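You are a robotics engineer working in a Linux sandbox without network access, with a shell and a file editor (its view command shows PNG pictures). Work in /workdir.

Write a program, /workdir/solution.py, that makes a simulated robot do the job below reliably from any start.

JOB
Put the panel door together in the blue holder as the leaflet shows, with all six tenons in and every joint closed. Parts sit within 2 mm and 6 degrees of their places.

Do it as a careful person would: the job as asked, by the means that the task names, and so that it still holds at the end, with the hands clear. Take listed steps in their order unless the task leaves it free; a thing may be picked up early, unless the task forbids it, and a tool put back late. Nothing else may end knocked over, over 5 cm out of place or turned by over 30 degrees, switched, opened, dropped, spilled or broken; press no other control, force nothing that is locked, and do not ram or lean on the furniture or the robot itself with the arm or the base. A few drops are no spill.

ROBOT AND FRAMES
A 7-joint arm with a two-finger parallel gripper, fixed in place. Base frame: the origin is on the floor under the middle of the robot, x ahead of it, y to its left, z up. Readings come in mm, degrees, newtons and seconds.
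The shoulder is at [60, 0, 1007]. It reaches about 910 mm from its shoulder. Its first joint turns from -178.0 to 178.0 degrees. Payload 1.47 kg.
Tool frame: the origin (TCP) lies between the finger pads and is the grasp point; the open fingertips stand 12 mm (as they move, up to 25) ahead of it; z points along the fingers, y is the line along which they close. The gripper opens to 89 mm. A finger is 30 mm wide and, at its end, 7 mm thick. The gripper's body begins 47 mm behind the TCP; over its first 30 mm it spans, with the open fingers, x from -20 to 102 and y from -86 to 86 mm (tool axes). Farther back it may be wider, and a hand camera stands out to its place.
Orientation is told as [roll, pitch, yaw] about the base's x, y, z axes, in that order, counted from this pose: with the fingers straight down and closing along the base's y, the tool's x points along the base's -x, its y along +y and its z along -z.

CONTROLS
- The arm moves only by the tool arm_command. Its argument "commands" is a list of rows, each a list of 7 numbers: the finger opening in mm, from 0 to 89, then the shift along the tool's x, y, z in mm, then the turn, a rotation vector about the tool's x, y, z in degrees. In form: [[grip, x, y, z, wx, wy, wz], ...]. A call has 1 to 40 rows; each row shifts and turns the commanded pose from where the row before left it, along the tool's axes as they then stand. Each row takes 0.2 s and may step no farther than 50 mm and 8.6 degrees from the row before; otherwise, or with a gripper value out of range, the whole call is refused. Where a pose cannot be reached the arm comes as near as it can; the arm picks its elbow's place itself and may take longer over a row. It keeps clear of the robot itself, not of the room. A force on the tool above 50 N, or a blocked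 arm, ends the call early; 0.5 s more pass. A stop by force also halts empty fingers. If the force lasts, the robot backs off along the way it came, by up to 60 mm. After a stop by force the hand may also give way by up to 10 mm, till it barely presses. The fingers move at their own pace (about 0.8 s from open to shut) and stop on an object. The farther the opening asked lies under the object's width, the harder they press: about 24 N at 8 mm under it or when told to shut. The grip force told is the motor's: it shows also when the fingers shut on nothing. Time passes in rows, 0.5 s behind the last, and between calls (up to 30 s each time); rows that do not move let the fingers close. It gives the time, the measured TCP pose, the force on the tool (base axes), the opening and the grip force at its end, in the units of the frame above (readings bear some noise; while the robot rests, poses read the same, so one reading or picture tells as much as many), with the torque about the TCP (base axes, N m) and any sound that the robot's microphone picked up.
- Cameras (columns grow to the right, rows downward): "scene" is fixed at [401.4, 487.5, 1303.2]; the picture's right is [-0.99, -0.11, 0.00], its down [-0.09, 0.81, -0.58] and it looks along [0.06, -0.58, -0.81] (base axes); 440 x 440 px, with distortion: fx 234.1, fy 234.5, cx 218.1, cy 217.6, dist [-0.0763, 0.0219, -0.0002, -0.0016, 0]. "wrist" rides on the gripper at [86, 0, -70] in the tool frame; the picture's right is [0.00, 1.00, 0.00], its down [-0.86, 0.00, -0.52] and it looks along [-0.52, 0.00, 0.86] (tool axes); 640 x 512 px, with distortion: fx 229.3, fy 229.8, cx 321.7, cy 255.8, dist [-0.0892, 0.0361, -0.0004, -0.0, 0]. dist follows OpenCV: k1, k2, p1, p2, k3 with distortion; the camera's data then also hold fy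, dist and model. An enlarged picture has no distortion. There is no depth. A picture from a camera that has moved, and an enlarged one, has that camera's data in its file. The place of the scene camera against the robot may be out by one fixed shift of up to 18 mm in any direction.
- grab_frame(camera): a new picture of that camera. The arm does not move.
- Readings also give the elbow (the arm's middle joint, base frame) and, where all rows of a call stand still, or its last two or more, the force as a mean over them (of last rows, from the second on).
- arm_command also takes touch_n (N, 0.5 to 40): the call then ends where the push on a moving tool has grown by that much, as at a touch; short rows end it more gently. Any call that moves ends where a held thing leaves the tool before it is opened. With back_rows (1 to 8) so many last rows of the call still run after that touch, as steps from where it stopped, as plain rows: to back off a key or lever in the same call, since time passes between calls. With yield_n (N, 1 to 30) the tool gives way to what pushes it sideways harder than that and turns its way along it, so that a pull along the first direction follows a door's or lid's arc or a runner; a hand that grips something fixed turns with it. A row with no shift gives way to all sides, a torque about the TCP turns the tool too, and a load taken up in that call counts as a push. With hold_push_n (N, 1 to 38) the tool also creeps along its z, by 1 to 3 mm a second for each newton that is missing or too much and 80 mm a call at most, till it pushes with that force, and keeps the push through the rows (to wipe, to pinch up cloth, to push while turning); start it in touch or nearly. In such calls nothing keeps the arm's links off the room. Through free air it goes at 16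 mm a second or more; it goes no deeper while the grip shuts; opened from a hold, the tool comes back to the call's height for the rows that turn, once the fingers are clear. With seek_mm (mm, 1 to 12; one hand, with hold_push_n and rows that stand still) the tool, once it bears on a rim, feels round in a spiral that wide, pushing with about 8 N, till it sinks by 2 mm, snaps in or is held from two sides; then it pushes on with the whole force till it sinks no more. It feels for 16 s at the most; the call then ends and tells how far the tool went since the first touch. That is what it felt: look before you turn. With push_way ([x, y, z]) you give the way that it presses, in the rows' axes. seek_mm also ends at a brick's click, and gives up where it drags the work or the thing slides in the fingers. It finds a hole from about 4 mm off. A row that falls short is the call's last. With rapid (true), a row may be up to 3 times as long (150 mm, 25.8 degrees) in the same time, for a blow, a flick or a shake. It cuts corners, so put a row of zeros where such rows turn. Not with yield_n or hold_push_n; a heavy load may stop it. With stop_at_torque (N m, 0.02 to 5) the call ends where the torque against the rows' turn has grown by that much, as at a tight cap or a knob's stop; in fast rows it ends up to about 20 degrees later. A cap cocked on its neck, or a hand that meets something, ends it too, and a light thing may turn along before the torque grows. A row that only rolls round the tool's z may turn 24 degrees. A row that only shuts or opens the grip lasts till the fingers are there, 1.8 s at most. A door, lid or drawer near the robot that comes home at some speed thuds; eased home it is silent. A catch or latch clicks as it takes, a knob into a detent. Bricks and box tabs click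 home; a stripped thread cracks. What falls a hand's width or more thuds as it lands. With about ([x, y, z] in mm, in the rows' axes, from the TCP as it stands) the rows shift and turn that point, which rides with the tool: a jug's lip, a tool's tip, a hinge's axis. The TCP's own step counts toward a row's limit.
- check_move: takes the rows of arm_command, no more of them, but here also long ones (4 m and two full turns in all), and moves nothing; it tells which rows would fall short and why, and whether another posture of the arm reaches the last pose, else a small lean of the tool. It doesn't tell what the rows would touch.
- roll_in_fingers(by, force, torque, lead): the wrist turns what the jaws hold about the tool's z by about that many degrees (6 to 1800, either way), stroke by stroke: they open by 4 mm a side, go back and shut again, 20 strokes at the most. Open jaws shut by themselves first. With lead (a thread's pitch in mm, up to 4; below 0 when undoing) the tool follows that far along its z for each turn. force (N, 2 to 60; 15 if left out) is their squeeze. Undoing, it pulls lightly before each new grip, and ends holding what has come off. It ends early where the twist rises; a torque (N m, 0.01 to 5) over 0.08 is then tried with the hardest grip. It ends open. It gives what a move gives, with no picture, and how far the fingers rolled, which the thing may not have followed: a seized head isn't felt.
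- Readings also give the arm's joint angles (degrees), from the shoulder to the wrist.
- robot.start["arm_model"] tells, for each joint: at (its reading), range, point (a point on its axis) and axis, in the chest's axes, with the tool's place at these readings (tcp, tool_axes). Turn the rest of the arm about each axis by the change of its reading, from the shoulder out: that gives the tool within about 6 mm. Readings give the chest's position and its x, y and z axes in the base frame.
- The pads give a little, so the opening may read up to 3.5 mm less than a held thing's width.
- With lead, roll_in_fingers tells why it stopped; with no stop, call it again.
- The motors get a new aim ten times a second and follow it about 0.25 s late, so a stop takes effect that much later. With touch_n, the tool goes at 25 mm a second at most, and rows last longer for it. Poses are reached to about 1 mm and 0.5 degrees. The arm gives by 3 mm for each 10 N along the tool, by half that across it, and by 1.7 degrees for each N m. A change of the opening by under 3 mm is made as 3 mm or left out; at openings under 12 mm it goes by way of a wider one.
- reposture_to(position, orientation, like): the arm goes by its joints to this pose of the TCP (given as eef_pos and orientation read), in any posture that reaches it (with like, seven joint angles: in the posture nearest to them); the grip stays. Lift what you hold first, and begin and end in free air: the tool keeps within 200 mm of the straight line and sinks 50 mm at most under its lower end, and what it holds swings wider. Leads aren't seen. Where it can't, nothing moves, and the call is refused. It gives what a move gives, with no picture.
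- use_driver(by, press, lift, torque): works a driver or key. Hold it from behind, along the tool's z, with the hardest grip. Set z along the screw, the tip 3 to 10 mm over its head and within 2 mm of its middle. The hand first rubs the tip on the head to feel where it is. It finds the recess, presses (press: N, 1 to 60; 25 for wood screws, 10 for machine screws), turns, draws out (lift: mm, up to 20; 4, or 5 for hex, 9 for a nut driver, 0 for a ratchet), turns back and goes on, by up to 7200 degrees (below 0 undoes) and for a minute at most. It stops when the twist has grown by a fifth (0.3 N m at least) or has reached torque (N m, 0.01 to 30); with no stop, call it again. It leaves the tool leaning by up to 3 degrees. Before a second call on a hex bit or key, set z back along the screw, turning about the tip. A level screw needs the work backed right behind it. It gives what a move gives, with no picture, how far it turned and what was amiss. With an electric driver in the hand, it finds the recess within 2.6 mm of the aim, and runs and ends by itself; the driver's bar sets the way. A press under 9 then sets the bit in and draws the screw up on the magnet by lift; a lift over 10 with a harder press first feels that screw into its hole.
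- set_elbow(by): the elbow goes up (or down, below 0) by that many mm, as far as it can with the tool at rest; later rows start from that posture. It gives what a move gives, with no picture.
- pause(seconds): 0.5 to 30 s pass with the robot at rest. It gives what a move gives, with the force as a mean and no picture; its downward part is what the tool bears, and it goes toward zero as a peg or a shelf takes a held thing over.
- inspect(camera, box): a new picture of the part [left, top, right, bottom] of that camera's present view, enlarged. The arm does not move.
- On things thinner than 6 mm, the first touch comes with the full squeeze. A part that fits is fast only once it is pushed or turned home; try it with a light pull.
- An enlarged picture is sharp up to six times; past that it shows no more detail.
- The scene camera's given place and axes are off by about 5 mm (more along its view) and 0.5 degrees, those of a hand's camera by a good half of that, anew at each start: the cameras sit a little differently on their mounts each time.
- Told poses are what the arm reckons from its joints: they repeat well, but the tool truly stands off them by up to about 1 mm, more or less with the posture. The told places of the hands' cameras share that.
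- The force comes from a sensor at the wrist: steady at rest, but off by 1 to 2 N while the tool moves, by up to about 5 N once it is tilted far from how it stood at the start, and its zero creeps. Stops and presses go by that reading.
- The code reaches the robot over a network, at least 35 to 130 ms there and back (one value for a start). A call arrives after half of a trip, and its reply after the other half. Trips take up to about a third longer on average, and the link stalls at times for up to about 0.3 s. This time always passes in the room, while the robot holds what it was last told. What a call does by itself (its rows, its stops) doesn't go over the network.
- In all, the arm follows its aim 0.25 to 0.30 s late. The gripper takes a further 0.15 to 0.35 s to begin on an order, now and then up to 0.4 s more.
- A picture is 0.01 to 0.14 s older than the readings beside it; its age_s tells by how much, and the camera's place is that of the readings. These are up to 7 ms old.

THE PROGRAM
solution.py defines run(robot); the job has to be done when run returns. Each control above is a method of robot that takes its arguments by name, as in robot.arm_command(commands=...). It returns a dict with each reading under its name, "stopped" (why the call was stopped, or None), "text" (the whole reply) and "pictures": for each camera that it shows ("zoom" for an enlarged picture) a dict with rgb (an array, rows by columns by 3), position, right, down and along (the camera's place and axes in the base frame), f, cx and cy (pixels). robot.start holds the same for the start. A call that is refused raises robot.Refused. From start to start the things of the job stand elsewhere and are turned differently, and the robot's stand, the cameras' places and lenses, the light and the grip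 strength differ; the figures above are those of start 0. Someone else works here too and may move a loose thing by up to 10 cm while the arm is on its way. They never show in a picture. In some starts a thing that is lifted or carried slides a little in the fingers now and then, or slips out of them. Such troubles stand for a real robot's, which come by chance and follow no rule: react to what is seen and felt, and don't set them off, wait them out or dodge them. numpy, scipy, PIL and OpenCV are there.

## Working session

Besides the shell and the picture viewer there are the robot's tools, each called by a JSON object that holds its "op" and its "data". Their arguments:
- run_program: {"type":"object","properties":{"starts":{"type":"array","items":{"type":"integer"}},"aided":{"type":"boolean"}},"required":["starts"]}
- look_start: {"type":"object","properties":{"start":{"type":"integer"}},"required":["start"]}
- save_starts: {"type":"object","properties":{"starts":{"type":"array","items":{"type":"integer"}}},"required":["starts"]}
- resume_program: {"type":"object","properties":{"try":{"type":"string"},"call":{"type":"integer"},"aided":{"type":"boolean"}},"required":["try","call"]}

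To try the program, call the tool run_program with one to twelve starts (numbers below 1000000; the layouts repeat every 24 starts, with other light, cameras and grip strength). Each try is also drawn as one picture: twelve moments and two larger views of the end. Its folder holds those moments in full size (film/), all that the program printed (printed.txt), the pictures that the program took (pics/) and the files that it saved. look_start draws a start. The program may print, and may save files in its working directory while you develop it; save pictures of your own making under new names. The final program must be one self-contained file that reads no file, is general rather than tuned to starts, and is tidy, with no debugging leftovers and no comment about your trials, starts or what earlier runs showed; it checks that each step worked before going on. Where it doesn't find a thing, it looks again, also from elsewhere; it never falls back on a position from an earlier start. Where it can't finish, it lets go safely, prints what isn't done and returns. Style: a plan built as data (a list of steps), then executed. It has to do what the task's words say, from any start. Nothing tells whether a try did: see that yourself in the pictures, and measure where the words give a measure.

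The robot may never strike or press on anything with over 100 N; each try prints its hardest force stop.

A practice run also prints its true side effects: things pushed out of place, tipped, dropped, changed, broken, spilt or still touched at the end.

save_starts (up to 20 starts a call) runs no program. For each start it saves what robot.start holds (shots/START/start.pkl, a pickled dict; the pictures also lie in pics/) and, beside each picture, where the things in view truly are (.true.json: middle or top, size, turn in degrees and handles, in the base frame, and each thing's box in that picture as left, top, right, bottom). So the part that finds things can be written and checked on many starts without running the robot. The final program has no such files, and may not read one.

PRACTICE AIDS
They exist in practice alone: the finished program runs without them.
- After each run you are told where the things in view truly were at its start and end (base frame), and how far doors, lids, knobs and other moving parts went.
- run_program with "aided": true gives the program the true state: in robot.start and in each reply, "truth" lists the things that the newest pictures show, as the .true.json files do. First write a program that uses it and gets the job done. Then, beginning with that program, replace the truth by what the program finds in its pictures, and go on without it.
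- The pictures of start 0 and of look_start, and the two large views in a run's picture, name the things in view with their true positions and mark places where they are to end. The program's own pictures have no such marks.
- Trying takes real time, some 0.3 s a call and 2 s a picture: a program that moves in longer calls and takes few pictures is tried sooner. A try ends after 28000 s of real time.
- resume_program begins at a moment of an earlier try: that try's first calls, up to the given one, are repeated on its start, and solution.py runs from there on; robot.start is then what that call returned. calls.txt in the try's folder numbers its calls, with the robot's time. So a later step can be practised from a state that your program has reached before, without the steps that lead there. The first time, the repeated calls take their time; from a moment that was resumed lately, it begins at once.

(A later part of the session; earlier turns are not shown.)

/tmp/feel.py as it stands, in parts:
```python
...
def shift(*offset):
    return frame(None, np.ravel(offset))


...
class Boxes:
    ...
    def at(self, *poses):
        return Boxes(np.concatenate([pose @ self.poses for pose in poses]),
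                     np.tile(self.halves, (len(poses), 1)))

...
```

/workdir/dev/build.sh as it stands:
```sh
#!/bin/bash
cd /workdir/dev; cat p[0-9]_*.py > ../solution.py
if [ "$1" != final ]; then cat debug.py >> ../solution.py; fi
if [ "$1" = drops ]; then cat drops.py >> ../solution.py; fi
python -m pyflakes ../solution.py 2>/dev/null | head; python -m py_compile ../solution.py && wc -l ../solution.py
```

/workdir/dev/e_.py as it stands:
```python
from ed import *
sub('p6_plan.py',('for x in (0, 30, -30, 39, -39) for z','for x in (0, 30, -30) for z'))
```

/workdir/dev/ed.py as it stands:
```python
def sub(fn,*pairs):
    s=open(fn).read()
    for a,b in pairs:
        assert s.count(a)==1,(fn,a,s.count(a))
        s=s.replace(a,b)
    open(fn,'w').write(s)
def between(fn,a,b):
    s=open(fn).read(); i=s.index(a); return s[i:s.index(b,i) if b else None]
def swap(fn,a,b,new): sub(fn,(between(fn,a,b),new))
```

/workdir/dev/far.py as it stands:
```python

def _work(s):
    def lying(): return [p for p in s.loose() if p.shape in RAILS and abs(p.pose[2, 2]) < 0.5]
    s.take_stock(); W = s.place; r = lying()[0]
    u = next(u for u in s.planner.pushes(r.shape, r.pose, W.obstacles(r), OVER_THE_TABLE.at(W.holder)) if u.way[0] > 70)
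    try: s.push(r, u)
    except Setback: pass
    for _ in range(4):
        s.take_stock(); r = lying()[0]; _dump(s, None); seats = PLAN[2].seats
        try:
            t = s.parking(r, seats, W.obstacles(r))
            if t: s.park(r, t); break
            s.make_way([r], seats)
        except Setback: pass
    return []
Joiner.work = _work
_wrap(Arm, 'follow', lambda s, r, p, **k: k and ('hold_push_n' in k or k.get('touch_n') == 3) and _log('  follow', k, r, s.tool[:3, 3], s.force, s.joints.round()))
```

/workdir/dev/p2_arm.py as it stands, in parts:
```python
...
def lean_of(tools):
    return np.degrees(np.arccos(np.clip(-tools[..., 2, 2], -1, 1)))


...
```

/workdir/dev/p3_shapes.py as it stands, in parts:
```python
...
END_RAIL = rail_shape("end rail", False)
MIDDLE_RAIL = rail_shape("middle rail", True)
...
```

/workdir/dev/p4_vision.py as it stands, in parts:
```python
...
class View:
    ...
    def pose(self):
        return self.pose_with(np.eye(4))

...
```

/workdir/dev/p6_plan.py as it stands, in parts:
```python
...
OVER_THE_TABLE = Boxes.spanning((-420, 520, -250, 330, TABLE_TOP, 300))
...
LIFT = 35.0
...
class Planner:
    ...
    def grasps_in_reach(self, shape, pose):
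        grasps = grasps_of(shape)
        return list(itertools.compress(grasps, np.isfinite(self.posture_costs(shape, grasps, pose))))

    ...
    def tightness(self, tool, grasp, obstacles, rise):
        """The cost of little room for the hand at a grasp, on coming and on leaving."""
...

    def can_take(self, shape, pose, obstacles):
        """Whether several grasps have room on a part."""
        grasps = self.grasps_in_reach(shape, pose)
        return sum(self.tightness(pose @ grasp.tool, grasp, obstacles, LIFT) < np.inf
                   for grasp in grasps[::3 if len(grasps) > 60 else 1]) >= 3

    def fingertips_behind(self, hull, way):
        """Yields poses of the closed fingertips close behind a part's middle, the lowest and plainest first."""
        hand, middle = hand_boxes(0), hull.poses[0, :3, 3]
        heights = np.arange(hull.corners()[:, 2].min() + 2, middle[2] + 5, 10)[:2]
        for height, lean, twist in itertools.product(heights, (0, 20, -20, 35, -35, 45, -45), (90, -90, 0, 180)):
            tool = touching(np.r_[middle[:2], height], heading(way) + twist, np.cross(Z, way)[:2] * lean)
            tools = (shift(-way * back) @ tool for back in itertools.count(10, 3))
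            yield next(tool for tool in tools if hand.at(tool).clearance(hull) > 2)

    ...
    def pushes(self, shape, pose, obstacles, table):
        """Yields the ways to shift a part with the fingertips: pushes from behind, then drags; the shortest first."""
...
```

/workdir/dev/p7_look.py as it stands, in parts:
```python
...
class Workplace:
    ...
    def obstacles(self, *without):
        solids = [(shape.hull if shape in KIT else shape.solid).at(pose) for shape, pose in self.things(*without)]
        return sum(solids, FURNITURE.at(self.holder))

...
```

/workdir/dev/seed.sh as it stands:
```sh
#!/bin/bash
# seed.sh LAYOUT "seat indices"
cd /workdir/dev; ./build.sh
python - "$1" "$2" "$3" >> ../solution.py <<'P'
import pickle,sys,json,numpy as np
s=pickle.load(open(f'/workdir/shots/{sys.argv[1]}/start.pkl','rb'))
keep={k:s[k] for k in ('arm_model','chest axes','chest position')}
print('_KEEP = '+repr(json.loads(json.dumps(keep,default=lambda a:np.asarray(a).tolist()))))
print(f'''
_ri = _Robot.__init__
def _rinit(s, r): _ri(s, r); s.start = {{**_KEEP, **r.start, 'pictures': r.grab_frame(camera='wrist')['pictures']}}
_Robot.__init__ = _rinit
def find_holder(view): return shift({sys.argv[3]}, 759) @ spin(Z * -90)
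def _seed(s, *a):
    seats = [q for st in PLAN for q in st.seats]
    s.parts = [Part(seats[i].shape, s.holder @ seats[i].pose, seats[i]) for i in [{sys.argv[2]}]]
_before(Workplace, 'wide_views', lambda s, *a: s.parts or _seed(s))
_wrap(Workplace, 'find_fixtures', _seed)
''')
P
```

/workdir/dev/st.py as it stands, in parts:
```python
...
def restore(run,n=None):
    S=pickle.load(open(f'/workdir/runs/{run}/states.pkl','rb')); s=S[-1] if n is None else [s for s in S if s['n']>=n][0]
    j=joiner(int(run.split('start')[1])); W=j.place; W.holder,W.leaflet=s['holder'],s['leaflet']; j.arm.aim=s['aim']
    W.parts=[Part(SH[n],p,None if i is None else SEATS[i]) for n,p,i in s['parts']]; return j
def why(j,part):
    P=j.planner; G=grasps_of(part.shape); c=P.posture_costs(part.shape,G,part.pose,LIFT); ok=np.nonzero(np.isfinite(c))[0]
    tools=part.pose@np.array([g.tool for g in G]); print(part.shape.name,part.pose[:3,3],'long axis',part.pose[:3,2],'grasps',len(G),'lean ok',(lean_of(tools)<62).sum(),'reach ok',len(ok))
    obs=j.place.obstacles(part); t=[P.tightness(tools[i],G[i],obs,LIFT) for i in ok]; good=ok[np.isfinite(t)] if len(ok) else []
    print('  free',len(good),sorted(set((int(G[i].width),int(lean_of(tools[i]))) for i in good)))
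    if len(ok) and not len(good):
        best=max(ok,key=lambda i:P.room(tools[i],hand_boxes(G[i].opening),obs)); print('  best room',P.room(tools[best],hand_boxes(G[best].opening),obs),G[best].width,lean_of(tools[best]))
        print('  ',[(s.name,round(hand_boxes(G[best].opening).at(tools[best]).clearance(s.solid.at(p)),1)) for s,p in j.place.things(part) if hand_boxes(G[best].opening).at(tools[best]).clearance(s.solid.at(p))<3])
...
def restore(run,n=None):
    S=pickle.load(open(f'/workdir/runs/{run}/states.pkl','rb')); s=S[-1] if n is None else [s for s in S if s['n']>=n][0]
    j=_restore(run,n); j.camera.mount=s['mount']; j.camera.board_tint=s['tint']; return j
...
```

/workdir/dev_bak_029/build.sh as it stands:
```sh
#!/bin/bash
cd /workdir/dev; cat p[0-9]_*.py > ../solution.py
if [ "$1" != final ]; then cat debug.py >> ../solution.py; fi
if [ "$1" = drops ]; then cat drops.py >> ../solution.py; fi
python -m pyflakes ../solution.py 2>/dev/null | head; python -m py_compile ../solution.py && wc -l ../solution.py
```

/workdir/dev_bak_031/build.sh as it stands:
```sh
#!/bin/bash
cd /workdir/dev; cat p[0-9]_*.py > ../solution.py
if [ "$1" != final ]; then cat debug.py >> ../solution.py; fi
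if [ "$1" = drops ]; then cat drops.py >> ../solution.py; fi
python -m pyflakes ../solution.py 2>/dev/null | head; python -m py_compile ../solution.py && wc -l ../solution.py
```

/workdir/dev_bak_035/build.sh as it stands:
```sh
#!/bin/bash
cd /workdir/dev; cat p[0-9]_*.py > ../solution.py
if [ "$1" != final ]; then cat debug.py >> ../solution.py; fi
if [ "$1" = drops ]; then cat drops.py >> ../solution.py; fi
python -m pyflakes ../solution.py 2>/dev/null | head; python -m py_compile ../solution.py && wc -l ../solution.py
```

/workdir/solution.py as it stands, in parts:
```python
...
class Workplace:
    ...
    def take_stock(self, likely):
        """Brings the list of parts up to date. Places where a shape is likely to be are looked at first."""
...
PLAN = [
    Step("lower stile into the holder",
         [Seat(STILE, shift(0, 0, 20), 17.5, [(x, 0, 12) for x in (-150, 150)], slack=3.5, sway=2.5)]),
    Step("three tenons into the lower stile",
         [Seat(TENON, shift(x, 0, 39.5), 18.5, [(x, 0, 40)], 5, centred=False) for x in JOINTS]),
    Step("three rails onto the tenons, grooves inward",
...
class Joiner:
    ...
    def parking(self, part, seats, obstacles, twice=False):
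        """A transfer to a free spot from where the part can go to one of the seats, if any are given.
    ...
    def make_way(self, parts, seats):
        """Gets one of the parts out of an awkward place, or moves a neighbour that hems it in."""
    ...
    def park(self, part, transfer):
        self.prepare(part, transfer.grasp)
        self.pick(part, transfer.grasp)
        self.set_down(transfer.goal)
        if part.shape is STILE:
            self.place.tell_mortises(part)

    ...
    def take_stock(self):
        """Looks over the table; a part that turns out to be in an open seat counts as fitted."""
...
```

```bash
cd /workdir; grep -v "fit \|votes\|lower:\|settled\|fill" runs/043_start6/log.txt | cut -c1-330 | head -60; cd dev; export PYTHONPATH=.:$PYTHONPATH; cat > u5.py <<'E'
from st import *
j=restore('043_start6'); W=j.place; r=[p for p in W.parts if p.shape is END_RAIL and p.pose[2,3]<760][0]; why(j,r)
obs=W.obstacles(r,*[p for p in W.parts if p.shape is MIDDLE_RAIL])
for u in j.planner.pushes(r.shape,r.pose,obs,OVER_THE_TABLE.at(W.holder)):
        q=shift(u.way)@r.pose; G=j.planner.grasps_in_reach(r.shape,q); free=sum(j.planner.tightness(q@g.tool,g,obs,LIFT)<np.inf for g in G)
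        print('   ',u.on_top,u.way,'lean %.0f'%lean_of(u.tool),len(G),free)
E
python u5.py
```

```text
000     0 RISE [  68.  -36.  -34.  128.  -20.   83. -138.] [ 370.  127. 1053.] 0
042    94 STOCK [655.82  30.48 759.07] True ['panel@[ 632.3 -269.9  819.7] yaw-90 tilt2.2', 'panel@[ 532.6 -269.9  819.8] yaw-90 tilt2.3', 'stile@[485.7  30.5 769.1] yaw90 tilt180.0', 'stile@[560.7  30.4 769.1] yaw90 tilt0.0', 'end rail@[482.5 457.6 802.6] yaw-115 tilt0.0', 'end rail@[832.5 314.  750.2] yaw90 tilt90.0', 'middle 
042    94 PUSH end rail@[832.5 314.  750.2] yaw90 tilt90.0 [78.08 44.76  0.  ] lean 35
044   106   follow {'touch_n': 3} True [756.6 270.3 773.5] [-0.2 -0.1  0.5] [17. 52.  6. 87. 13.  6. 67.]
045   111 TRUTH end rail [871. 351. 750.] {'yaw': 68.0, 'tilt': 90}
046   112 SETBACK the end rail had to be pushed to where it can be taken
062   153 STOCK [655.82  30.48 759.07] True ['panel@[ 632.3 -269.9  819.7] yaw-90 tilt2.2', 'panel@[ 532.6 -269.9  819.8] yaw-90 tilt2.3', 'stile@[485.7  30.5 769.1] yaw90 tilt180.0', 'stile@[560.7  30.4 769.1] yaw90 tilt0.0', 'end rail@[482.5 457.6 802.6] yaw-115 tilt0.0', 'middle rail@[756.3 380.3 811.6] yaw-83 tilt180.0', 'en
062   153 SETBACK no end rail can be taken as it lies
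078   206 STOCK [655.82  30.48 759.07] True ['panel@[ 632.3 -269.9  819.7] yaw-90 tilt2.2', 'panel@[ 532.6 -269.9  819.8] yaw-90 tilt2.3', 'stile@[485.7  30.5 769.1] yaw90 tilt180.0', 'stile@[560.7  30.4 769.1] yaw90 tilt0.0', 'end rail@[482.5 457.6 802.6] yaw-115 tilt0.0', 'middle rail@[756.3 380.3 811.6] yaw-83 tilt180.0', 'en
078   206 SETBACK no end rail can be taken as it lies
094   248 STOCK [655.82  30.48 759.07] True ['panel@[ 632.3 -269.9  819.7] yaw-90 tilt2.2', 'panel@[ 532.6 -269.9  819.8] yaw-90 tilt2.3', 'stile@[485.7  30.5 769.1] yaw90 tilt180.0', 'stile@[560.7  30.4 769.1] yaw90 tilt0.0', 'end rail@[482.5 457.6 802.6] yaw-115 tilt0.0', 'middle rail@[756.3 380.3 811.6] yaw-83 tilt180.0', 'en
094   248 SETBACK no end rail can be taken as it lies
110   290 STOCK [655.82  30.48 759.07] True ['panel@[ 632.3 -269.9  819.7] yaw-90 tilt2.2', 'panel@[ 532.6 -269.9  819.8] yaw-90 tilt2.3', 'stile@[485.7  30.5 769.1] yaw90 tilt180.0', 'stile@[560.7  30.4 769.1] yaw90 tilt0.0', 'end rail@[482.5 457.6 802.6] yaw-115 tilt0.0', 'middle rail@[756.3 380.3 811.6] yaw-83 tilt180.0', 'en
110   290 SETBACK no end rail can be taken as it lies
110   290 END real 561 cpu 134
end rail [871.39 352.65 750.23] long axis [ 0.92 -0.38  0.  ] grasps 3212 lean ok 594 reach ok 0
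  free 0 []
    False [19.83  2.62  0.  ] lean 35 0 0
    False [15.86 12.18  0.  ] lean 45 0 0
    False [34.7   4.58  0.  ] lean 35 0 0
    True [-19.83  -2.62   0.  ] lean 40 0 0
    True [-15.86 -12.18   0.  ] lean 40 2 0
    True [-34.7   -4.58   0.  ] lean 40 8 0
    True [-27.76 -21.31   0.  ] lean 40 12 2
```

```bash
cd /workdir/dev; export PYTHONPATH=.:$PYTHONPATH; cat > /tmp/e.py <<'E'
from ed import *
swap('p6_plan.py','    def can_take','    def fingertips_behind','''    def can_take(self, shape, pose, obstacles):
        """Whether several grasps have room on a part; where few are within reach, one will do."""
        grasps = self.grasps_in_reach(shape, pose)
        every = 3 if len(grasps) > 60 else 1
        return sum(self.tightness(pose @ grasp.tool, grasp, obstacles, LIFT) < np.inf
                   for grasp in grasps[::every]) >= every

''')
swap('far.py','    s.take_stock(); W = s.place; r','    for _ in range','    W = s.place\n')
E
python /tmp/e.py; cat > u5.py <<'E'
from st import *
j=restore('043_start6'); W=j.place; r=[p for p in W.parts if p.shape is END_RAIL and p.pose[2,3]<760][0]
j.park=lambda p,t: print('PARK',p.shape.name,t.goal[:3,3]) or setattr(p,'pose',t.goal)
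j.push=lambda p,u: print('DRAG',u.way,u.on_top,lean_of(u.tool)) or setattr(p,'pose',shift(u.way)@p.pose)
for _ in range(3):
    t=j.parking(r,PLAN[2].seats,W.obstacles(r))
    if t: j.park(r,t); break
    j.make_way([r],PLAN[2].seats)
E
python u5.py; ./seed.sh 6 "" "655,30"; cat far.py >> ../solution.py; cd /tmp; python -c "
import runpy; g=runpy.run_path('/workdir/solution.py')"; sed -n 45,48p /workdir/runs/043_start6/calls.txt
```

```text
PARK middle rail [ 716.44 -249.39  811.57]
DRAG [-27.76 -21.31   0.  ] True 40.00000000000001
PARK end rail [ 736.61 -329.34  811.57]
2295 ../solution.py
45 111.0 s arm_command
46 112.4 s arm_command
47 117.1 s arm_command
48 117.2 s grab_frame
```

{"op": "resume_program", "data": {"try": "043_start6", "call": 46, "aided": true}}

```text
start 6: the program ran to its end; ended at 390 s after 114 calls; force stops 0; side effects: none; picture: runs/044_start6/film.png
truly, at the start (base frame, mm): door stile middle [560.0, 30.0, 769.0], turned -90.0 degrees; door stile middle [485.0, 30.0, 769.0], turned -90.0 degrees; end rail middle [482.0, 457.0, 802.0], turned -116.0 degrees; middle rail middle [756.0, 380.0, 811.0], turned 98.0 degrees; end rail middle [832.0, 313.0, 750.0], turned 90.0 degrees; loose tenon middle [470.0, 365.0, 767.0], turned -90.0 degrees; loose tenon middle [470.0, 315.0, 767.0], turned -90.0 degrees; loose tenon middle [470.0, 265.0, 767.0], turned -90.0 degrees; loose tenon middle [525.0, 365.0, 767.0], turned -90.0 degrees; loose tenon middle [525.0, 315.0, 767.0], turned -90.0 degrees; loose tenon middle [525.0, 265.0, 767.0], turned -90.0 degrees; door panel middle [532.0, -270.0, 818.0], turned -90.0 degrees; door panel middle [632.0, -270.0, 818.0], turned -90.0 degrees; door parts board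 middle [595.0, 30.0, 755.0], turned -90.0 degrees; door holder middle [655.0, 30.0, 763.0], turned -90.0 degrees
truly, at the end (base frame, mm): door stile middle [560.0, 30.0, 769.0], turned -90.0 degrees; door stile middle [485.0, 30.0, 769.0], turned -90.0 degrees; middle rail middle [716.0, -250.0, 811.0], turned 90.0 degrees; end rail middle [736.0, -329.0, 811.0], turned -180.0 degrees; door panel middle [532.0, -270.0, 818.0], turned -90.0 degrees; door panel middle [632.0, -270.0, 818.0], turned -90.0 degrees; blue t-shirt middle [662.0, -532.0, 758.0], its own corners (two of the hem, then the upper outer ends) [[512.0, -647.0, 742.0], [595.0, -521.0, 765.0], [545.0, -594.0, 746.0], [424.0, -567.0, 747.0]], the middle of its top edge [526.0, -405.0, 742.0], 25% lying open; door holder middle [655.0, 30.0, 763.0], turned -90.0 degrees; door leaflet middle [915.0, 63.0, 873.0], turned -96.0 degrees; door parts board middle [595.0, 30.0, 755.0], turned -90.0 degrees
The door is put together.
```

```bash
cd /workdir; grep -v "fit \|votes\|lower:\|settled\|fill\|STOCK" runs/044_start6/log.txt | cut -c1-230 | head -40; cd dev; ./build.sh final; md5sum ../solution.py; cp ../solution.py final_045.py; rm -rf ../dev_bak_045; mkdir ../dev_bak_045; cp p*_*.py ../dev_bak_045/; awk 'length>120' ../solution.py | head; diff final_036.py ../solution.py
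```

```text
000     0 RISE [22. 70. -0. 48. 10. 28. 74.] [834. 315. 811.] 0
042   217 PARK middle rail@[757.2 380.3 811.7] yaw97 tilt180.0 -> [ 716.13 -249.95  811.72] w40 lean 30/30 cost 2.6
050   249   closed gap 40.0 F [0.3 0.1 0.8]
051   251 TRUTH middle rail [757. 379. 847.] {'yaw': 98.0, 'tilt': 1}
051   251   picked gap 40.0 F [ 0.1 -0.8  0. ] q [ 30.  52.   2.  62. -21.  39.  36.]
052   256 TRUTH middle rail [ 716. -251.  865.] {'yaw': 90.0, 'tilt': 1}
054   259 TRUTH middle rail [ 717. -249.  827.] {'yaw': 90.0, 'tilt': 0}
057   264 TRUTH middle rail [ 716. -250.  821.] {'yaw': 90.0, 'tilt': 0}
058   265   enters True
059   266 TRUTH middle rail [ 716. -250.  812.] {'yaw': 90.0, 'tilt': 0}
059   266   stop: stopped in row 5: touch [ 0.3 -0.1  1.4] gap 40.0
062   269   released [-0.03 -0.26  0.52]
074   285 DRAG end rail@[871.9 351.9 750.3] yaw-113 tilt90.0 [-27.79 -21.28   0.  ] lean 40
076   309   stop: stopped in row 13: touch [ 0.5 -0.5  1.3] gap 0.0
076   309   follow {'touch_n': 3} False [817.8 356.2 789.1] [ 0.5 -0.5  1.3] [ 10.  75.  30.  50. -29.  21.  -5.]
077   314 TRUTH end rail [840. 329. 750.] {'yaw': 68.0, 'tilt': 90}
077   314   follow {'hold_push_n': 5, 'push_way': [-0.6427516007055974, -3.6002549796556824e-05, 0.7660746559534561]} True [787.1 333.4 789.1] [1.4 1.2 5.1] [  4.  65.  27.  70. -31.  11.  -0.]
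078   316 SETBACK the end rail had to be pushed to where it can be taken
094   354 PARK end rail@[841.2 328.8 750.2] yaw68 tilt90.0 -> [ 736.17 -329.94  811.72] w40 lean 45/45 cost 8.6
102   369   closed gap 40.0 F [ 0.1 -0.2  0.9]
103   371 TRUTH end rail [841. 328. 785.] {'yaw': 68.0, 'tilt': 90}
103   371   picked gap 40.0 F [ 0.3 -0.1  0.3] q [ 28.  73.  14.  42. -65.  53.  87.]
104   378 TRUTH end rail [ 737. -329.  864.] {'yaw': -180.0, 'tilt': 180}
106   381 TRUTH end rail [ 736. -329.  826.] {'yaw': -180.0, 'tilt': 180}
108   384 TRUTH end rail [ 736. -329.  819.] {'yaw': -180.0, 'tilt': 180}
109   386 TRUTH end rail [ 736. -329.  814.] {'yaw': -180.0, 'tilt': 180}
109   386   enters True
110   387   stop: stopped in row 4: touch [ 0.  -0.5  1.6] gap 40.0
112   390 TRUTH end rail [ 736. -329.  811.] {'yaw': -180.0, 'tilt': 180}
113   390   released [ 0.1  -0.1   0.35]
113   390 END real 535 cpu 107
2169 ../solution.py
b0c1647578290bee66ff3ca5e2eb259f  ../solution.py
159a160,161
> # How much of the arm's full stretch is left unused: as a rule, and to get at a far part.
> RESERVE, LEAST_RESERVE = 12.0, 4.0
240c242
<     def overreach(self, tools):
---
>     def overreach(self, tools, reserve=RESERVE):
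243c245
<         return length - np.clip(length, 225, self.span - 12)
---
>         return length - np.clip(length, 225, self.span - reserve)
959a962,963
> # To drag a part, the tool leans by so much, and the fingertips' middle stands so far ahead of the spot.
> DRAG_STANCES = [(0, 0), (0, 11), (0, 14), (0, 17), (25, 0), (40, 0), (45, 0), (50, 0), (55, 0)]
1056a1061,1068
> class Push:
>     """Where the closed fingertips are set, behind a part or on top of it, and the way that they then go."""
>     tool: np.ndarray
>     way: np.ndarray
>     on_top: bool
> 
> 
> @dataclass
1075,1076c1087,1088
<     def reaches(self, tools):
<         return (self.kinematics.overreach(tools) == 0) & (np.abs(self.kinematics.twist(tools)) < 135)
---
>     def reaches(self, tools, reserve=RESERVE):
>         return (self.kinematics.overreach(tools, reserve) == 0) & (np.abs(self.kinematics.twist(tools)) < 135)
1082c1094
<     def posture_costs(self, shape, grasps, pose, rise):
---
>     def posture_costs(self, shape, grasps, pose, rise=LIFT, reserve=LEAST_RESERVE):
1088c1100,1102
<         within = self.reaches(np.array([tools, raised(tools, rise), backed(tools)])).all(0)
---
>         stops = np.array([tools, raised(tools, rise), backed(tools)])
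>         costs += np.abs(self.kinematics.overreach(stops)).max(0)
>         within = self.reaches(stops, reserve).all(0)
1093,1094c1107,1108
<         return list(itertools.compress(
<             grasps_of(shape), np.isfinite(self.posture_costs(shape, grasps_of(shape), pose, LIFT))))
---
>         grasps = grasps_of(shape)
>         return list(itertools.compress(grasps, np.isfinite(self.posture_costs(shape, grasps, pose))))
1119c1133
<             costs = taking + np.array([self.posture_costs(shape, grasps, goal, rise) for goal in goals])
---
>             costs = taking + np.array([self.posture_costs(shape, grasps, goal, rise, RESERVE) for goal in goals])
1135c1149
<                   + self.posture_costs(shape, grasps, pose, LIFT) / 2 + failures)
---
>                   + self.posture_costs(shape, grasps, pose) / 2 + failures)
1150c1164,1166
<         """Whether several grasps have room on a part."""
---
>         """Whether several grasps have room on a part; where few are within reach, one will do."""
>         grasps = self.grasps_in_reach(shape, pose)
>         every = 3 if len(grasps) > 60 else 1
1152c1168
<                    for grasp in self.grasps_in_reach(shape, pose)[::3]) >= 3
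---
>                    for grasp in grasps[::every]) >= every
1162a1179,1186
>     def fingertips_on(self, hull, way):
>         """Yields poses of the closed fingertips on a part's top, the most upright and central first."""
>         pose, half, across = hull.poses[0], hull.halves[0], np.cross(Z, way)
>         inner = np.maximum(half - 7 * (np.arange(3) != np.abs(pose[2, :3]).argmax()), 0)
>         for (lean, overhang), ahead, aside in itertools.product(DRAG_STANCES, (0, 100), (0, 35, -35)):
>             spot = np.clip((way * ahead + across * aside + Z * 200) @ pose[:3, :3], -inner, inner)
>             yield touching(carry(pose, spot) + way * overhang, heading(way), across[:2] * lean)
> 
1164,1166c1188,1194
<         """Yields where the fingertips can be set and how they can push a part from there, the shortest way first."""
<         hand, body = hand_boxes(0), shape.hull.grown(-2)
<         for length, turn in itertools.product((20, 35, 60, 90, 130, 180, 240, 310, 390), range(0, 360, 30)):
---
>         """Yields the ways to shift a part with the fingertips: pushes from behind, then drags; the shortest first."""
>         hand, body, hull = hand_boxes(0), shape.hull.grown(-2), shape.hull.at(pose)
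>         for on_top, length, turn in itertools.product(
>                 (False, True), (20, 35, 60, 90, 130, 180, 240, 310, 390), range(0, 360, 30)):
>             # A tall part that is dragged tips over instead, and has to be brought well past its balance.
>             if on_top and not 0.4 * np.ptp(hull.corners()[:, 2]) < length < 150:
>                 continue
1172c1200
<             for tool in self.fingertips_behind(shape.hull.at(pose), way):
---
>             for tool in (self.fingertips_on if on_top else self.fingertips_behind)(hull, way):
1174,1175c1202,1204
<                 if self.reaches(path).all() and all(self.room(stop, hand, obstacles) > 0.5 for stop in path):
<                     yield tool, way * length
---
>                 if (self.reaches(path, LEAST_RESERVE).all()
>                         and all(self.room(stop, hand, obstacles) > 0.5 for stop in path)):
>                     yield Push(tool, way * length, on_top)
1302a1332
>         self.bumps = 0
1323c1353
<                                   self.holder[2, 3] + TRAVEL_HEIGHT * far)
---
>                                   self.holder[2, 3] + TRAVEL_HEIGHT * far + 60 * self.bumps)
1326c1356,1360
<         """Goes to a pose by a free way; by way of a place high over the table if the arm is in a corner."""
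---
>         """Goes to a pose by a free way; by way of a place high over the table if the arm is in a corner.
> 
>         After a bump into something unknown the hand goes higher and feels its way, until stock has been taken.
>         """
>         guard = {"touch_n": 12} if self.bumps else {}
1331c1365
<             if path and self.arm.follow(path + [pose]):
---
>             if path and self.arm.follow(path + [pose], **guard):
1334a1369
>                 self.bumps += "held thing" not in self.arm.stopped
1444a1480
>         self.bumps = 0
1780,1781c1816,1817
<         for tool, way in self.planner.pushes(part.shape, part.pose, obstacles, OVER_THE_TABLE.at(self.place.holder)):
<             pushed = Part(part.shape, shift(way) @ part.pose)
---
>         for push in self.planner.pushes(part.shape, part.pose, obstacles, OVER_THE_TABLE.at(self.place.holder)):
>             pushed = Part(part.shape, shift(push.way) @ part.pose)
1783c1819
<                 return partial(self.push, part, tool, way)
---
>                 return partial(self.push, part, push)
1828a1865
>             self.place.parts = [part for part in self.place.parts if part not in parts]
1831,1832c1868,1869
<     def push(self, part, tool, way):
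<         """Feels for the ground behind a part with the closed fingertips, and pushes the part along."""
---
>     def push(self, part, push):
>         """Feels for the ground behind a part, or for its top, with the closed fingertips and shifts the part."""
1834c1871
<         self.place.travel(raised(tool, LIFT))
---
>         self.place.travel(raised(push.tool, LIFT))
1836,1839c1873,1881
<         self.arm.move(raised(tool, -3), 3, touch_n=3)
<         start = raised(self.arm.aim, 1.5)
<         self.arm.follow([start] * 2 + straight(start, shift(way + unit(way) * 4) @ start, 5), touch_n=10)
<         self.arm.move(raised(shift(unit(way) * -4) @ self.arm.aim, LIFT), 10)
---
>         self.arm.move(raised(push.tool, -3), 3, touch_n=3)
>         start, extra = raised(self.arm.aim, 0 if push.on_top else 1.5), unit(push.way) * 4
>         end = shift(push.way + extra) @ start
>         if push.on_top:
>             self.arm.follow([start] * 4 + straight(start, end, 2), hold_push_n=5, push_way=(-start[2, :3]).tolist())
>             self.arm.aim = self.arm.tool
>         else:
>             self.arm.follow([start] * 2 + straight(start, end, 5), touch_n=10)
>         self.arm.move(raised(shift(-extra) @ self.arm.aim, LIFT), 10)
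1919c1961
<             return [(fit_edges(shape, raised(start, -down), views, spread, axes=axes), doubt)
---
>             return [(fit_edges(shape, raised(start, -down), views, spread, screens, axes), doubt)
1925c1967
<         shape, closing = self.held.shape, self.arm.tool[:3, 1]
---
>         shape, closing, screens = self.held.shape, self.arm.tool[:3, 1], self.place.screens()
1932c1974
<                       for corner in corners[views[0].sees(corners, shape.hull.grown(-2).at(pose))]]
---
>                       for corner in corners[views[0].sees(corners, shape.hull.grown(-2).at(pose) + screens)]]
```

{"op": "run_program", "data": {"starts": [1020,1021,1022,1023,1024,1025,1026,1027,1028,1029,1030,1031]}}

```text
start 1020: the program ran to its end; ended at 747 s after 397 calls; force stops 0; side effects: none; picture: runs/045_start1020/film.png
truly, at the start (base frame, mm): door stile middle [510.0, 30.0, 769.0], turned -90.0 degrees; door stile middle [435.0, 30.0, 769.0], turned -90.0 degrees; end rail middle [518.0, 383.0, 811.0], turned 99.0 degrees; middle rail middle [635.0, 270.0, 811.0], turned -174.0 degrees; end rail middle [614.0, 410.0, 811.0], turned -164.0 degrees; loose tenon middle [420.0, 365.0, 767.0], turned -90.0 degrees; loose tenon middle [420.0, 315.0, 767.0], turned -90.0 degrees; loose tenon middle [420.0, 265.0, 767.0], turned -90.0 degrees; loose tenon middle [475.0, 365.0, 767.0], turned -90.0 degrees; loose tenon middle [475.0, 315.0, 767.0], turned -90.0 degrees; loose tenon middle [475.0, 265.0, 767.0], turned -90.0 degrees; door panel middle [482.0, -270.0, 818.0], turned -90.0 degrees; door panel middle [582.0, -270.0, 818.0], turned -90.0 degrees; door parts board middle [545.0, 30.0, 755.0], turned -90.0 degrees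; door holder middle [605.0, 30.0, 763.0], turned -90.0 degrees
truly, at the end (base frame, mm): door stile middle [606.0, 30.0, 779.0], turned -90.0 degrees; door stile middle [606.0, 30.0, 944.0], turned -90.0 degrees; end rail middle [605.0, -120.0, 861.0], turned 89.0 degrees; middle rail middle [606.0, 30.0, 861.0], turned -90.0 degrees; end rail middle [606.0, 180.0, 861.0], turned -89.0 degrees; door panel middle [606.0, -44.0, 861.0], turned -90.0 degrees; door panel middle [606.0, 105.0, 861.0], turned 90.0 degrees; door parts board middle [545.0, 30.0, 755.0], turned -90.0 degrees; door holder middle [605.0, 30.0, 763.0], turned -90.0 degrees
The door is put together.

start 1021: the program ran to its end; ended at 849 s after 457 calls; force stops 0; side effects: none; picture: runs/045_start1021/film.png
truly, at the start (base frame, mm): door stile middle [460.0, 130.0, 769.0], turned -90.0 degrees; door stile middle [385.0, 130.0, 769.0], turned -90.0 degrees; end rail middle [435.0, 557.0, 802.0], turned -142.0 degrees; middle rail middle [545.0, 501.0, 811.0], turned 24.0 degrees; end rail middle [613.0, 356.0, 811.0], turned 27.0 degrees; loose tenon middle [370.0, 465.0, 767.0], turned -90.0 degrees; loose tenon middle [370.0, 415.0, 767.0], turned -90.0 degrees; loose tenon middle [370.0, 365.0, 767.0], turned -90.0 degrees; loose tenon middle [425.0, 465.0, 767.0], turned -90.0 degrees; loose tenon middle [425.0, 415.0, 767.0], turned -90.0 degrees; loose tenon middle [425.0, 365.0, 767.0], turned -90.0 degrees; door panel middle [432.0, -170.0, 818.0], turned -90.0 degrees; door panel middle [532.0, -170.0, 818.0], turned -90.0 degrees; door parts board middle [495.0, 130.0, 755.0], turned -90.0 degrees; door holder middle [555.0, 130.0, 763.0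], turned -90.0 degrees
truly, at the end (base frame, mm): door stile middle [556.0, 130.0, 779.0], turned -90.0 degrees; door stile middle [556.0, 130.0, 944.0], turned -90.0 degrees; end rail middle [556.0, 280.0, 861.0], turned -90.0 degrees; middle rail middle [556.0, 130.0, 861.0], turned 89.0 degrees; end rail middle [555.0, -20.0, 861.0], turned 90.0 degrees; door panel middle [556.0, 54.0, 861.0], turned 90.0 degrees; door panel middle [556.0, 204.0, 861.0], turned 90.0 degrees; door holder middle [555.0, 130.0, 763.0], turned -90.0 degrees; door parts board middle [495.0, 130.0, 755.0], turned -90.0 degrees
Setback: the tenon slipped out of the fingers.
Setback: the arm was stopped on its way (stopped in row 12: the held thing left the tool; the commanded pose is now the measured one).
Setback: the tenon slipped out of the fingers.
The door is put together.

start 1022: the program ran to its end; ended at 805 s after 369 calls; force stops 0; side effects: none; picture: runs/045_start1022/film.png
truly, at the start (base frame, mm): door stile middle [560.0, 30.0, 769.0], turned -90.0 degrees; door stile middle [485.0, 30.0, 769.0], turned -90.0 degrees; end rail middle [729.0, 119.0, 811.0], turned -145.0 degrees; middle rail middle [648.0, 399.0, 811.0], turned 4.0 degrees; end rail middle [640.0, 266.0, 811.0], turned -176.0 degrees; loose tenon middle [470.0, 365.0, 767.0], turned -90.0 degrees; loose tenon middle [470.0, 315.0, 767.0], turned -90.0 degrees; loose tenon middle [470.0, 265.0, 767.0], turned -90.0 degrees; loose tenon middle [525.0, 365.0, 767.0], turned -90.0 degrees; loose tenon middle [525.0, 315.0, 767.0], turned -90.0 degrees; loose tenon middle [525.0, 265.0, 767.0], turned -90.0 degrees; door panel middle [532.0, -270.0, 818.0], turned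 -90.0 degrees; door panel middle [632.0, -270.0, 818.0], turned -90.0 degrees
truly, at the end (base frame, mm): door stile middle [655.0, 30.0, 779.0], turned -90.0 degrees; door stile middle [485.0, 30.0, 769.0], turned -90.0 degrees; end rail middle [752.0, 171.0, 770.0], turned -45.0 degrees; middle rail middle [656.0, 30.0, 861.0], turned 90.0 degrees; end rail middle [655.0, -120.0, 861.0], turned 90.0 degrees; loose tenon middle [655.0, 179.0, 799.0], turned -90.0 degrees; loose tenon middle [470.0, 265.0, 767.0], turned -90.0 degrees; loose tenon middle [525.0, 315.0, 767.0], turned -90.0 degrees; loose tenon middle [525.0, 265.0, 767.0], turned -90.0 degrees; door panel middle [532.0, -270.0, 818.0], turned -90.0 degrees; door panel middle [632.0, -270.0, 818.0], turned -90.0 degrees; door parts board middle [595.0, 30.0, 755.0], turned -90.0 degrees; door holder middle [655.0, 30.0, 763.0], turned -90.0 degrees
Setback: the arm was stopped on its way (stopped in row 7: the held thing left the tool; the commanded pose is now the measured one).
Setback: the end rail slipped out of the fingers.
Setback: no end rail can be taken as it lies.
Setback: no end rail can be taken as it lies.
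Setback: no end rail can be taken as it lies.
Setback: no end rail can be taken as it lies.
Setback: no end rail can be taken as it lies.
Setback: no end rail can be taken as it lies.
Setback: no end rail can be taken as it lies.
Not done: three rails onto the tenons, grooves inward.
Not done: two panels down the grooves.
Not done: three tenons into the rails.
Not done: upper stile onto the tenons.
Not done: closing the joints.

start 1023: the program ran to its end; ended at 1641 s after 754 calls; force stops 0; side effects: none; picture: runs/045_start1023/film.png
truly, at the start (base frame, mm): door stile middle [460.0, -20.0, 769.0], turned -90.0 degrees; door stile middle [385.0, -20.0, 769.0], turned -90.0 degrees; end rail middle [455.0, 396.0, 802.0], turned 2.0 degrees; middle rail middle [589.0, 213.0, 811.0], turned 148.0 degrees; end rail middle [684.0, 251.0, 802.0], turned 99.0 degrees; loose tenon middle [370.0, 315.0, 767.0], turned -90.0 degrees; loose tenon middle [370.0, 265.0, 767.0], turned -90.0 degrees; loose tenon middle [370.0, 215.0, 767.0], turned -90.0 degrees; loose tenon middle [425.0, 315.0, 767.0], turned -90.0 degrees; loose tenon middle [425.0, 265.0, 767.0], turned -90.0 degrees; loose tenon middle [425.0, 215.0, 767.0], turned -90.0 degrees; door panel middle [432.0, -320.0, 818.0], turned -90.0 degrees; door panel middle [532.0, -320.0, 818.0], turned -90.0 degrees
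truly, at the end (base frame, mm): door stile middle [555.0, -21.0, 779.0], turned -90.0 degrees; door stile middle [385.0, -20.0, 769.0], turned -90.0 degrees; end rail middle [555.0, 129.0, 861.0], turned -89.0 degrees; middle rail middle [555.0, -21.0, 861.0], turned 90.0 degrees; end rail middle [556.0, -171.0, 861.0], turned 91.0 degrees; loose tenon middle [603.0, 243.0, 759.0], turned -177.0 degrees; loose tenon middle [556.0, -171.0, 924.0], turned 91.0 degrees; door panel middle [555.0, 53.0, 861.0], turned 90.0 degrees; door panel middle [555.0, -96.0, 861.0], turned -90.0 degrees; door parts board middle [495.0, -20.0, 755.0], turned -90.0 degrees; door holder middle [555.0, -20.0, 763.0], turned -90.0 degrees; door leaflet middle [822.0, -28.0, 873.0], turned -83.0 degrees
Setback: the arm was stopped on its way (stopped in row 10: the held thing left the tool; the commanded pose is now the measured one).
Setback: the tenon slipped out of the fingers.
Setback: the arm was stopped on its way (stopped in row 15: the held thing left the tool; the commanded pose is now the measured one).
Setback: the tenon slipped out of the fingers.
Setback: the tenon was missed.
Setback: the tenon was missed.
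Setback: the tenon was missed.
Setback: the tenon was missed.
Setback: the tenon was missed.
Setback: the tenon was missed.
Setback: the tenon was missed.
Setback: the tenon was missed.
Setback: the tenon was missed.
Not done: three tenons into the rails.
Not done: upper stile onto the tenons.
Not done: closing the joints.

start 1024: the program ran to its end; ended at 860 s after 462 calls; force stops 0; side effects: none; picture: runs/045_start1024/film.png
truly, at the start (base frame, mm): door stile middle [460.0, 130.0, 769.0], turned -90.0 degrees; door stile middle [385.0, 130.0, 769.0], turned -90.0 degrees; end rail middle [331.0, 348.0, 811.0], turned -136.0 degrees; middle rail middle [601.0, 495.0, 811.0], turned -77.0 degrees; end rail middle [686.0, 465.0, 802.0], turned 74.0 degrees; loose tenon middle [370.0, 465.0, 767.0], turned -90.0 degrees; loose tenon middle [370.0, 415.0, 767.0], turned -90.0 degrees; loose tenon middle [370.0, 365.0, 767.0], turned -90.0 degrees; loose tenon middle [425.0, 465.0, 767.0], turned -90.0 degrees; loose tenon middle [425.0, 415.0, 767.0], turned -90.0 degrees; loose tenon middle [425.0, 365.0, 767.0], turned -90.0 degrees; door panel middle [432.0, -170.0, 818.0], turned -90.0 degrees; door panel middle [532.0, -170.0, 818.0], turned -90.0 degrees
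truly, at the end (base frame, mm): door stile middle [555.0, 130.0, 779.0], turned -90.0 degrees; door stile middle [555.0, 130.0, 944.0], turned -90.0 degrees; end rail middle [555.0, 280.0, 861.0], turned -89.0 degrees; middle rail middle [555.0, 130.0, 862.0], turned -90.0 degrees; end rail middle [554.0, -20.0, 861.0], turned 90.0 degrees; door panel middle [555.0, 55.0, 861.0], turned 90.0 degrees; door panel middle [555.0, 205.0, 861.0], turned 90.0 degrees; door parts board middle [495.0, 130.0, 755.0], turned -90.0 degrees; door holder middle [555.0, 130.0, 763.0], turned -90.0 degrees
Setback: the arm was stopped on its way (stopped in row 9: the held thing left the tool; the commanded pose is now the measured one).
Setback: the tenon slipped out of the fingers.
Setback: the arm was stopped on its way (stopped in row 10: the held thing left the tool; the commanded pose is now the measured one).
Setback: the end rail slipped out of the fingers.
The door is put together.

start 1025: the program ran to its end; ended at 777 s after 432 calls; force stops 0; side effects: none; picture: runs/045_start1025/film.png
truly, at the start (base frame, mm): door stile middle [560.0, -20.0, 769.0], turned -90.0 degrees; door stile middle [485.0, -20.0, 769.0], turned -90.0 degrees; end rail middle [724.0, 402.0, 802.0], turned -22.0 degrees; middle rail middle [735.0, 202.0, 811.0], turned -152.0 degrees; end rail middle [626.0, 204.0, 811.0], turned 0.0 degrees; loose tenon middle [470.0, 315.0, 767.0], turned -90.0 degrees; loose tenon middle [470.0, 265.0, 767.0], turned -90.0 degrees; loose tenon middle [470.0, 215.0, 767.0], turned -90.0 degrees; loose tenon middle [525.0, 315.0, 767.0], turned -90.0 degrees; loose tenon middle [525.0, 265.0, 767.0], turned -90.0 degrees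; loose tenon middle [525.0, 215.0, 767.0], turned -90.0 degrees; door panel middle [532.0, -320.0, 818.0], turned -90.0 degrees; door panel middle [632.0, -320.0, 818.0], turned -90.0 degrees; door parts board middle [595.0, -20.0, 755.0], turned -90.0 degrees; door holder middle [655.0, -20.0, 763.0], turned -90.0 degrees
truly, at the end (base frame, mm): door stile middle [656.0, -20.0, 779.0], turned -90.0 degrees; door stile middle [656.0, -20.0, 944.0], turned -90.0 degrees; end rail middle [656.0, 129.0, 861.0], turned -90.0 degrees; middle rail middle [655.0, -20.0, 861.0], turned 90.0 degrees; end rail middle [655.0, -170.0, 861.0], turned 90.0 degrees; door panel middle [656.0, 55.0, 861.0], turned 90.0 degrees; door panel middle [655.0, -95.0, 861.0], turned -90.0 degrees; door parts board middle [595.0, -20.0, 755.0], turned -90.0 degrees; door holder middle [655.0, -20.0, 763.0], turned -90.0 degrees
The door is put together.

start 1026: the program ran to its end; ended at 796 s after 415 calls; force stops 0; side effects: none; picture: runs/045_start1026/film.png
truly, at the start (base frame, mm): door stile middle [560.0, -20.0, 769.0], turned -90.0 degrees; door stile middle [485.0, -20.0, 769.0], turned -90.0 degrees; end rail middle [733.0, 70.0, 811.0], turned -56.0 degrees; middle rail middle [751.0, 214.0, 811.0], turned -178.0 degrees; end rail middle [846.0, 339.0, 760.0], turned -169.0 degrees; loose tenon middle [470.0, 315.0, 767.0], turned -90.0 degrees; loose tenon middle [470.0, 265.0, 767.0], turned -90.0 degrees; loose tenon middle [470.0, 215.0, 767.0], turned -90.0 degrees; loose tenon middle [525.0, 315.0, 767.0], turned -90.0 degrees; loose tenon middle [525.0, 265.0, 767.0], turned -90.0 degrees; loose tenon middle [525.0, 215.0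, 767.0], turned -90.0 degrees; door panel middle [532.0, -320.0, 818.0], turned -90.0 degrees; door panel middle [632.0, -320.0, 818.0], turned -90.0 degrees
truly, at the end (base frame, mm): door stile middle [655.0, -20.0, 779.0], turned -90.0 degrees; door stile middle [655.0, -20.0, 944.0], turned -90.0 degrees; end rail middle [654.0, -169.0, 861.0], turned 90.0 degrees; middle rail middle [655.0, -19.0, 861.0], turned 90.0 degrees; end rail middle [655.0, 131.0, 861.0], turned -90.0 degrees; door panel middle [655.0, 56.0, 861.0], turned 90.0 degrees; door panel middle [655.0, -94.0, 861.0], turned -90.0 degrees; door parts board middle [595.0, -20.0, 755.0], turned -90.0 degrees; door holder middle [655.0, -20.0, 763.0], turned -90.0 degrees
The door is put together.

start 1027: the program ran to its end; ended at 707 s after 380 calls; force stops 0; side effects: none; picture: runs/045_start1027/film.png
truly, at the start (base frame, mm): door stile middle [510.0, 80.0, 769.0], turned -90.0 degrees; door stile middle [435.0, 80.0, 769.0], turned -90.0 degrees; end rail middle [682.0, 223.0, 811.0], turned -42.0 degrees; middle rail middle [736.0, 441.0, 802.0], turned 107.0 degrees; end rail middle [652.0, 435.0, 811.0], turned 107.0 degrees; loose tenon middle [420.0, 415.0, 767.0], turned -90.0 degrees; loose tenon middle [420.0, 365.0, 767.0], turned -90.0 degrees; loose tenon middle [420.0, 315.0, 767.0], turned -90.0 degrees; loose tenon middle [475.0, 415.0, 767.0], turned -90.0 degrees; loose tenon middle [475.0, 365.0, 767.0], turned -90.0 degrees; loose tenon middle [475.0, 315.0, 767.0], turned -90.0 degrees; door panel middle [482.0, -220.0, 818.0], turned -90.0 degrees; door panel middle [582.0, -220.0, 818.0], turned -90.0 degrees; door parts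 board middle [545.0, 80.0, 755.0], turned -90.0 degrees; door holder middle [605.0, 80.0, 763.0], turned -90.0 degrees
truly, at the end (base frame, mm): door stile middle [606.0, 81.0, 779.0], turned -90.0 degrees; door stile middle [606.0, 80.0, 944.0], turned -90.0 degrees; end rail middle [606.0, -70.0, 861.0], turned 90.0 degrees; middle rail middle [606.0, 80.0, 861.0], turned 90.0 degrees; end rail middle [606.0, 230.0, 861.0], turned -90.0 degrees; door panel middle [606.0, 5.0, 861.0], turned 90.0 degrees; door panel middle [606.0, 155.0, 861.0], turned 90.0 degrees; door holder middle [605.0, 80.0, 763.0], turned -90.0 degrees; door parts board middle [545.0, 80.0, 755.0], turned -90.0 degrees
The door is put together.

start 1028: the program ran to its end; ended at 702 s after 380 calls; force stops 0; side effects: none; picture: runs/045_start1028/film.png
truly, at the start (base frame, mm): door stile middle [519.0, -24.0, 769.0], turned 98.0 degrees; door stile middle [435.0, 30.0, 769.0], turned -90.0 degrees; end rail middle [561.0, 262.0, 811.0], turned 16.0 degrees; middle rail middle [794.0, 413.0, 760.0], turned -179.0 degrees; end rail middle [631.0, 266.0, 811.0], turned 116.0 degrees; loose tenon middle [420.0, 365.0, 767.0], turned -90.0 degrees; loose tenon middle [420.0, 315.0, 767.0], turned -90.0 degrees; loose tenon middle [420.0, 265.0, 767.0], turned -90.0 degrees; loose tenon middle [475.0, 365.0, 767.0], turned -90.0 degrees; loose tenon middle [475.0, 315.0, 767.0], turned -90.0 degrees; loose tenon middle [475.0, 265.0, 767.0], turned -90.0 degrees; door panel middle [482.0, -270.0, 818.0], turned -90.0 degrees; door panel middle [582.0, -270.0, 818.0], turned -90.0 degrees; door parts board middle [545.0, 30.0, 755.0], turned -90.0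 degrees; door holder middle [605.0, 30.0, 763.0], turned -90.0 degrees
truly, at the end (base frame, mm): door stile middle [605.0, 30.0, 779.0], turned -90.0 degrees; door stile middle [606.0, 30.0, 944.0], turned -90.0 degrees; end rail middle [605.0, -120.0, 861.0], turned 90.0 degrees; middle rail middle [605.0, 30.0, 861.0], turned 90.0 degrees; end rail middle [606.0, 180.0, 861.0], turned -90.0 degrees; door panel middle [605.0, -44.0, 861.0], turned -90.0 degrees; door panel middle [605.0, 105.0, 861.0], turned 90.0 degrees; door parts board middle [545.0, 30.0, 755.0], turned -90.0 degrees; door holder middle [605.0, 30.0, 763.0], turned -90.0 degrees
The door is put together.

start 1029: the program ran to its end; ended at 771 s after 426 calls; force stops 0; side effects: none; picture: runs/045_start1029/film.png
truly, at the start (base frame, mm): door stile middle [436.0, 102.0, 769.0], turned 88.0 degrees; door stile middle [385.0, 130.0, 769.0], turned -90.0 degrees; end rail middle [473.0, 365.0, 811.0], turned 141.0 degrees; middle rail middle [620.0, 480.0, 811.0], turned -21.0 degrees; end rail middle [634.0, 344.0, 811.0], turned -11.0 degrees; loose tenon middle [370.0, 465.0, 767.0], turned -90.0 degrees; loose tenon middle [370.0, 415.0, 767.0], turned -90.0 degrees; loose tenon middle [370.0, 365.0, 767.0], turned -90.0 degrees; loose tenon middle [425.0, 465.0, 767.0], turned -90.0 degrees; loose tenon middle [425.0, 415.0, 767.0], turned -90.0 degrees; loose tenon middle [425.0, 365.0, 767.0], turned -90.0 degrees; door panel middle [432.0, -170.0, 818.0], turned -90.0 degrees; door panel middle [532.0, -170.0, 818.0], turned -90.0 degrees; door parts board middle [495.0, 130.0, 755.0], turned -90.0 degrees; door holder middle [555.0, 130.0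, 763.0], turned -90.0 degrees
truly, at the end (base frame, mm): door stile middle [556.0, 130.0, 779.0], turned 90.0 degrees; door stile middle [556.0, 130.0, 944.0], turned -90.0 degrees; end rail middle [556.0, 280.0, 861.0], turned -90.0 degrees; middle rail middle [556.0, 130.0, 861.0], turned 90.0 degrees; end rail middle [555.0, -20.0, 861.0], turned 90.0 degrees; door panel middle [556.0, 55.0, 861.0], turned 90.0 degrees; door panel middle [556.0, 205.0, 861.0], turned 90.0 degrees; door parts board middle [495.0, 130.0, 755.0], turned -90.0 degrees; door holder middle [555.0, 130.0, 763.0], turned -90.0 degrees; door leaflet middle [802.0, 194.0, 873.0], turned -88.0 degrees
Setback: the arm was stopped on its way (stopped in row 12: the held thing left the tool; the commanded pose is now the measured one).
Setback: the end rail slipped out of the fingers.
The door is put together.

start 1030: the program ran to its end; ended at 700 s after 391 calls; force stops 0; side effects: none; picture: runs/045_start1030/film.png
truly, at the start (base frame, mm): door stile middle [460.0, 80.0, 769.0], turned -90.0 degrees; door stile middle [385.0, 80.0, 769.0], turned -90.0 degrees; end rail middle [474.0, 445.0, 811.0], turned 37.0 degrees; middle rail middle [644.0, 259.0, 811.0], turned -121.0 degrees; end rail middle [637.0, 321.0, 811.0], turned 116.0 degrees; loose tenon middle [370.0, 415.0, 767.0], turned -90.0 degrees; loose tenon middle [370.0, 365.0, 767.0], turned -90.0 degrees; loose tenon middle [370.0, 315.0, 767.0], turned -90.0 degrees; loose tenon middle [425.0, 415.0, 767.0], turned -90.0 degrees; loose tenon middle [425.0, 365.0, 767.0], turned -90.0 degrees; loose tenon middle [425.0, 315.0, 767.0], turned -90.0 degrees; door panel middle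 [432.0, -220.0, 818.0], turned -90.0 degrees; door panel middle [532.0, -220.0, 818.0], turned -90.0 degrees; door parts board middle [495.0, 80.0, 755.0], turned -90.0 degrees
truly, at the end (base frame, mm): door stile middle [555.0, 81.0, 779.0], turned -90.0 degrees; door stile middle [556.0, 81.0, 944.0], turned -90.0 degrees; end rail middle [555.0, -70.0, 861.0], turned 89.0 degrees; middle rail middle [555.0, 80.0, 861.0], turned -90.0 degrees; end rail middle [556.0, 231.0, 861.0], turned -89.0 degrees; door panel middle [555.0, 5.0, 861.0], turned 90.0 degrees; door panel middle [556.0, 155.0, 861.0], turned 90.0 degrees; door holder middle [555.0, 80.0, 763.0], turned -90.0 degrees; door parts board middle [495.0, 80.0, 755.0], turned -90.0 degrees
The door is put together.

start 1031: the program ran to its end; ended at 657 s after 384 calls; force stops 0; side effects: none; picture: runs/045_start1031/film.png
truly, at the start (base frame, mm): door stile middle [510.0, 180.0, 769.0], turned -90.0 degrees; door stile middle [435.0, 180.0, 769.0], turned -90.0 degrees; end rail middle [695.0, 235.0, 811.0], turned 69.0 degrees; middle rail middle [667.0, 549.0, 811.0], turned -90.0 degrees; end rail middle [585.0, 535.0, 811.0], turned 43.0 degrees; loose tenon middle [420.0, 515.0, 767.0], turned -90.0 degrees; loose tenon middle [420.0, 465.0, 767.0], turned -90.0 degrees; loose tenon middle [420.0, 415.0, 767.0], turned -90.0 degrees; loose tenon middle [475.0, 515.0, 767.0], turned -90.0 degrees; loose tenon middle [475.0, 465.0, 767.0], turned -90.0 degrees; loose tenon middle [475.0, 415.0, 767.0], turned -90.0 degrees; door panel middle [482.0, -120.0, 818.0], turned -90.0 degrees; door panel middle [582.0, -120.0, 818.0], turned -90.0 degrees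; door parts board middle [545.0, 180.0, 755.0], turned -90.0 degrees; door holder middle [605.0, 180.0, 763.0], turned -90.0 degrees
truly, at the end (base frame, mm): door stile middle [605.0, 180.0, 779.0], turned -90.0 degrees; door stile middle [605.0, 179.0, 944.0], turned -90.0 degrees; end rail middle [605.0, 329.0, 861.0], turned -90.0 degrees; middle rail middle [605.0, 179.0, 861.0], turned -89.0 degrees; end rail middle [604.0, 30.0, 861.0], turned 90.0 degrees; door panel middle [605.0, 104.0, 861.0], turned 90.0 degrees; door panel middle [605.0, 254.0, 861.0], turned 90.0 degrees; door holder middle [605.0, 180.0, 763.0], turned -90.0 degrees; door parts board middle [545.0, 180.0, 755.0], turned -90.0 degrees
The door is put together.
```

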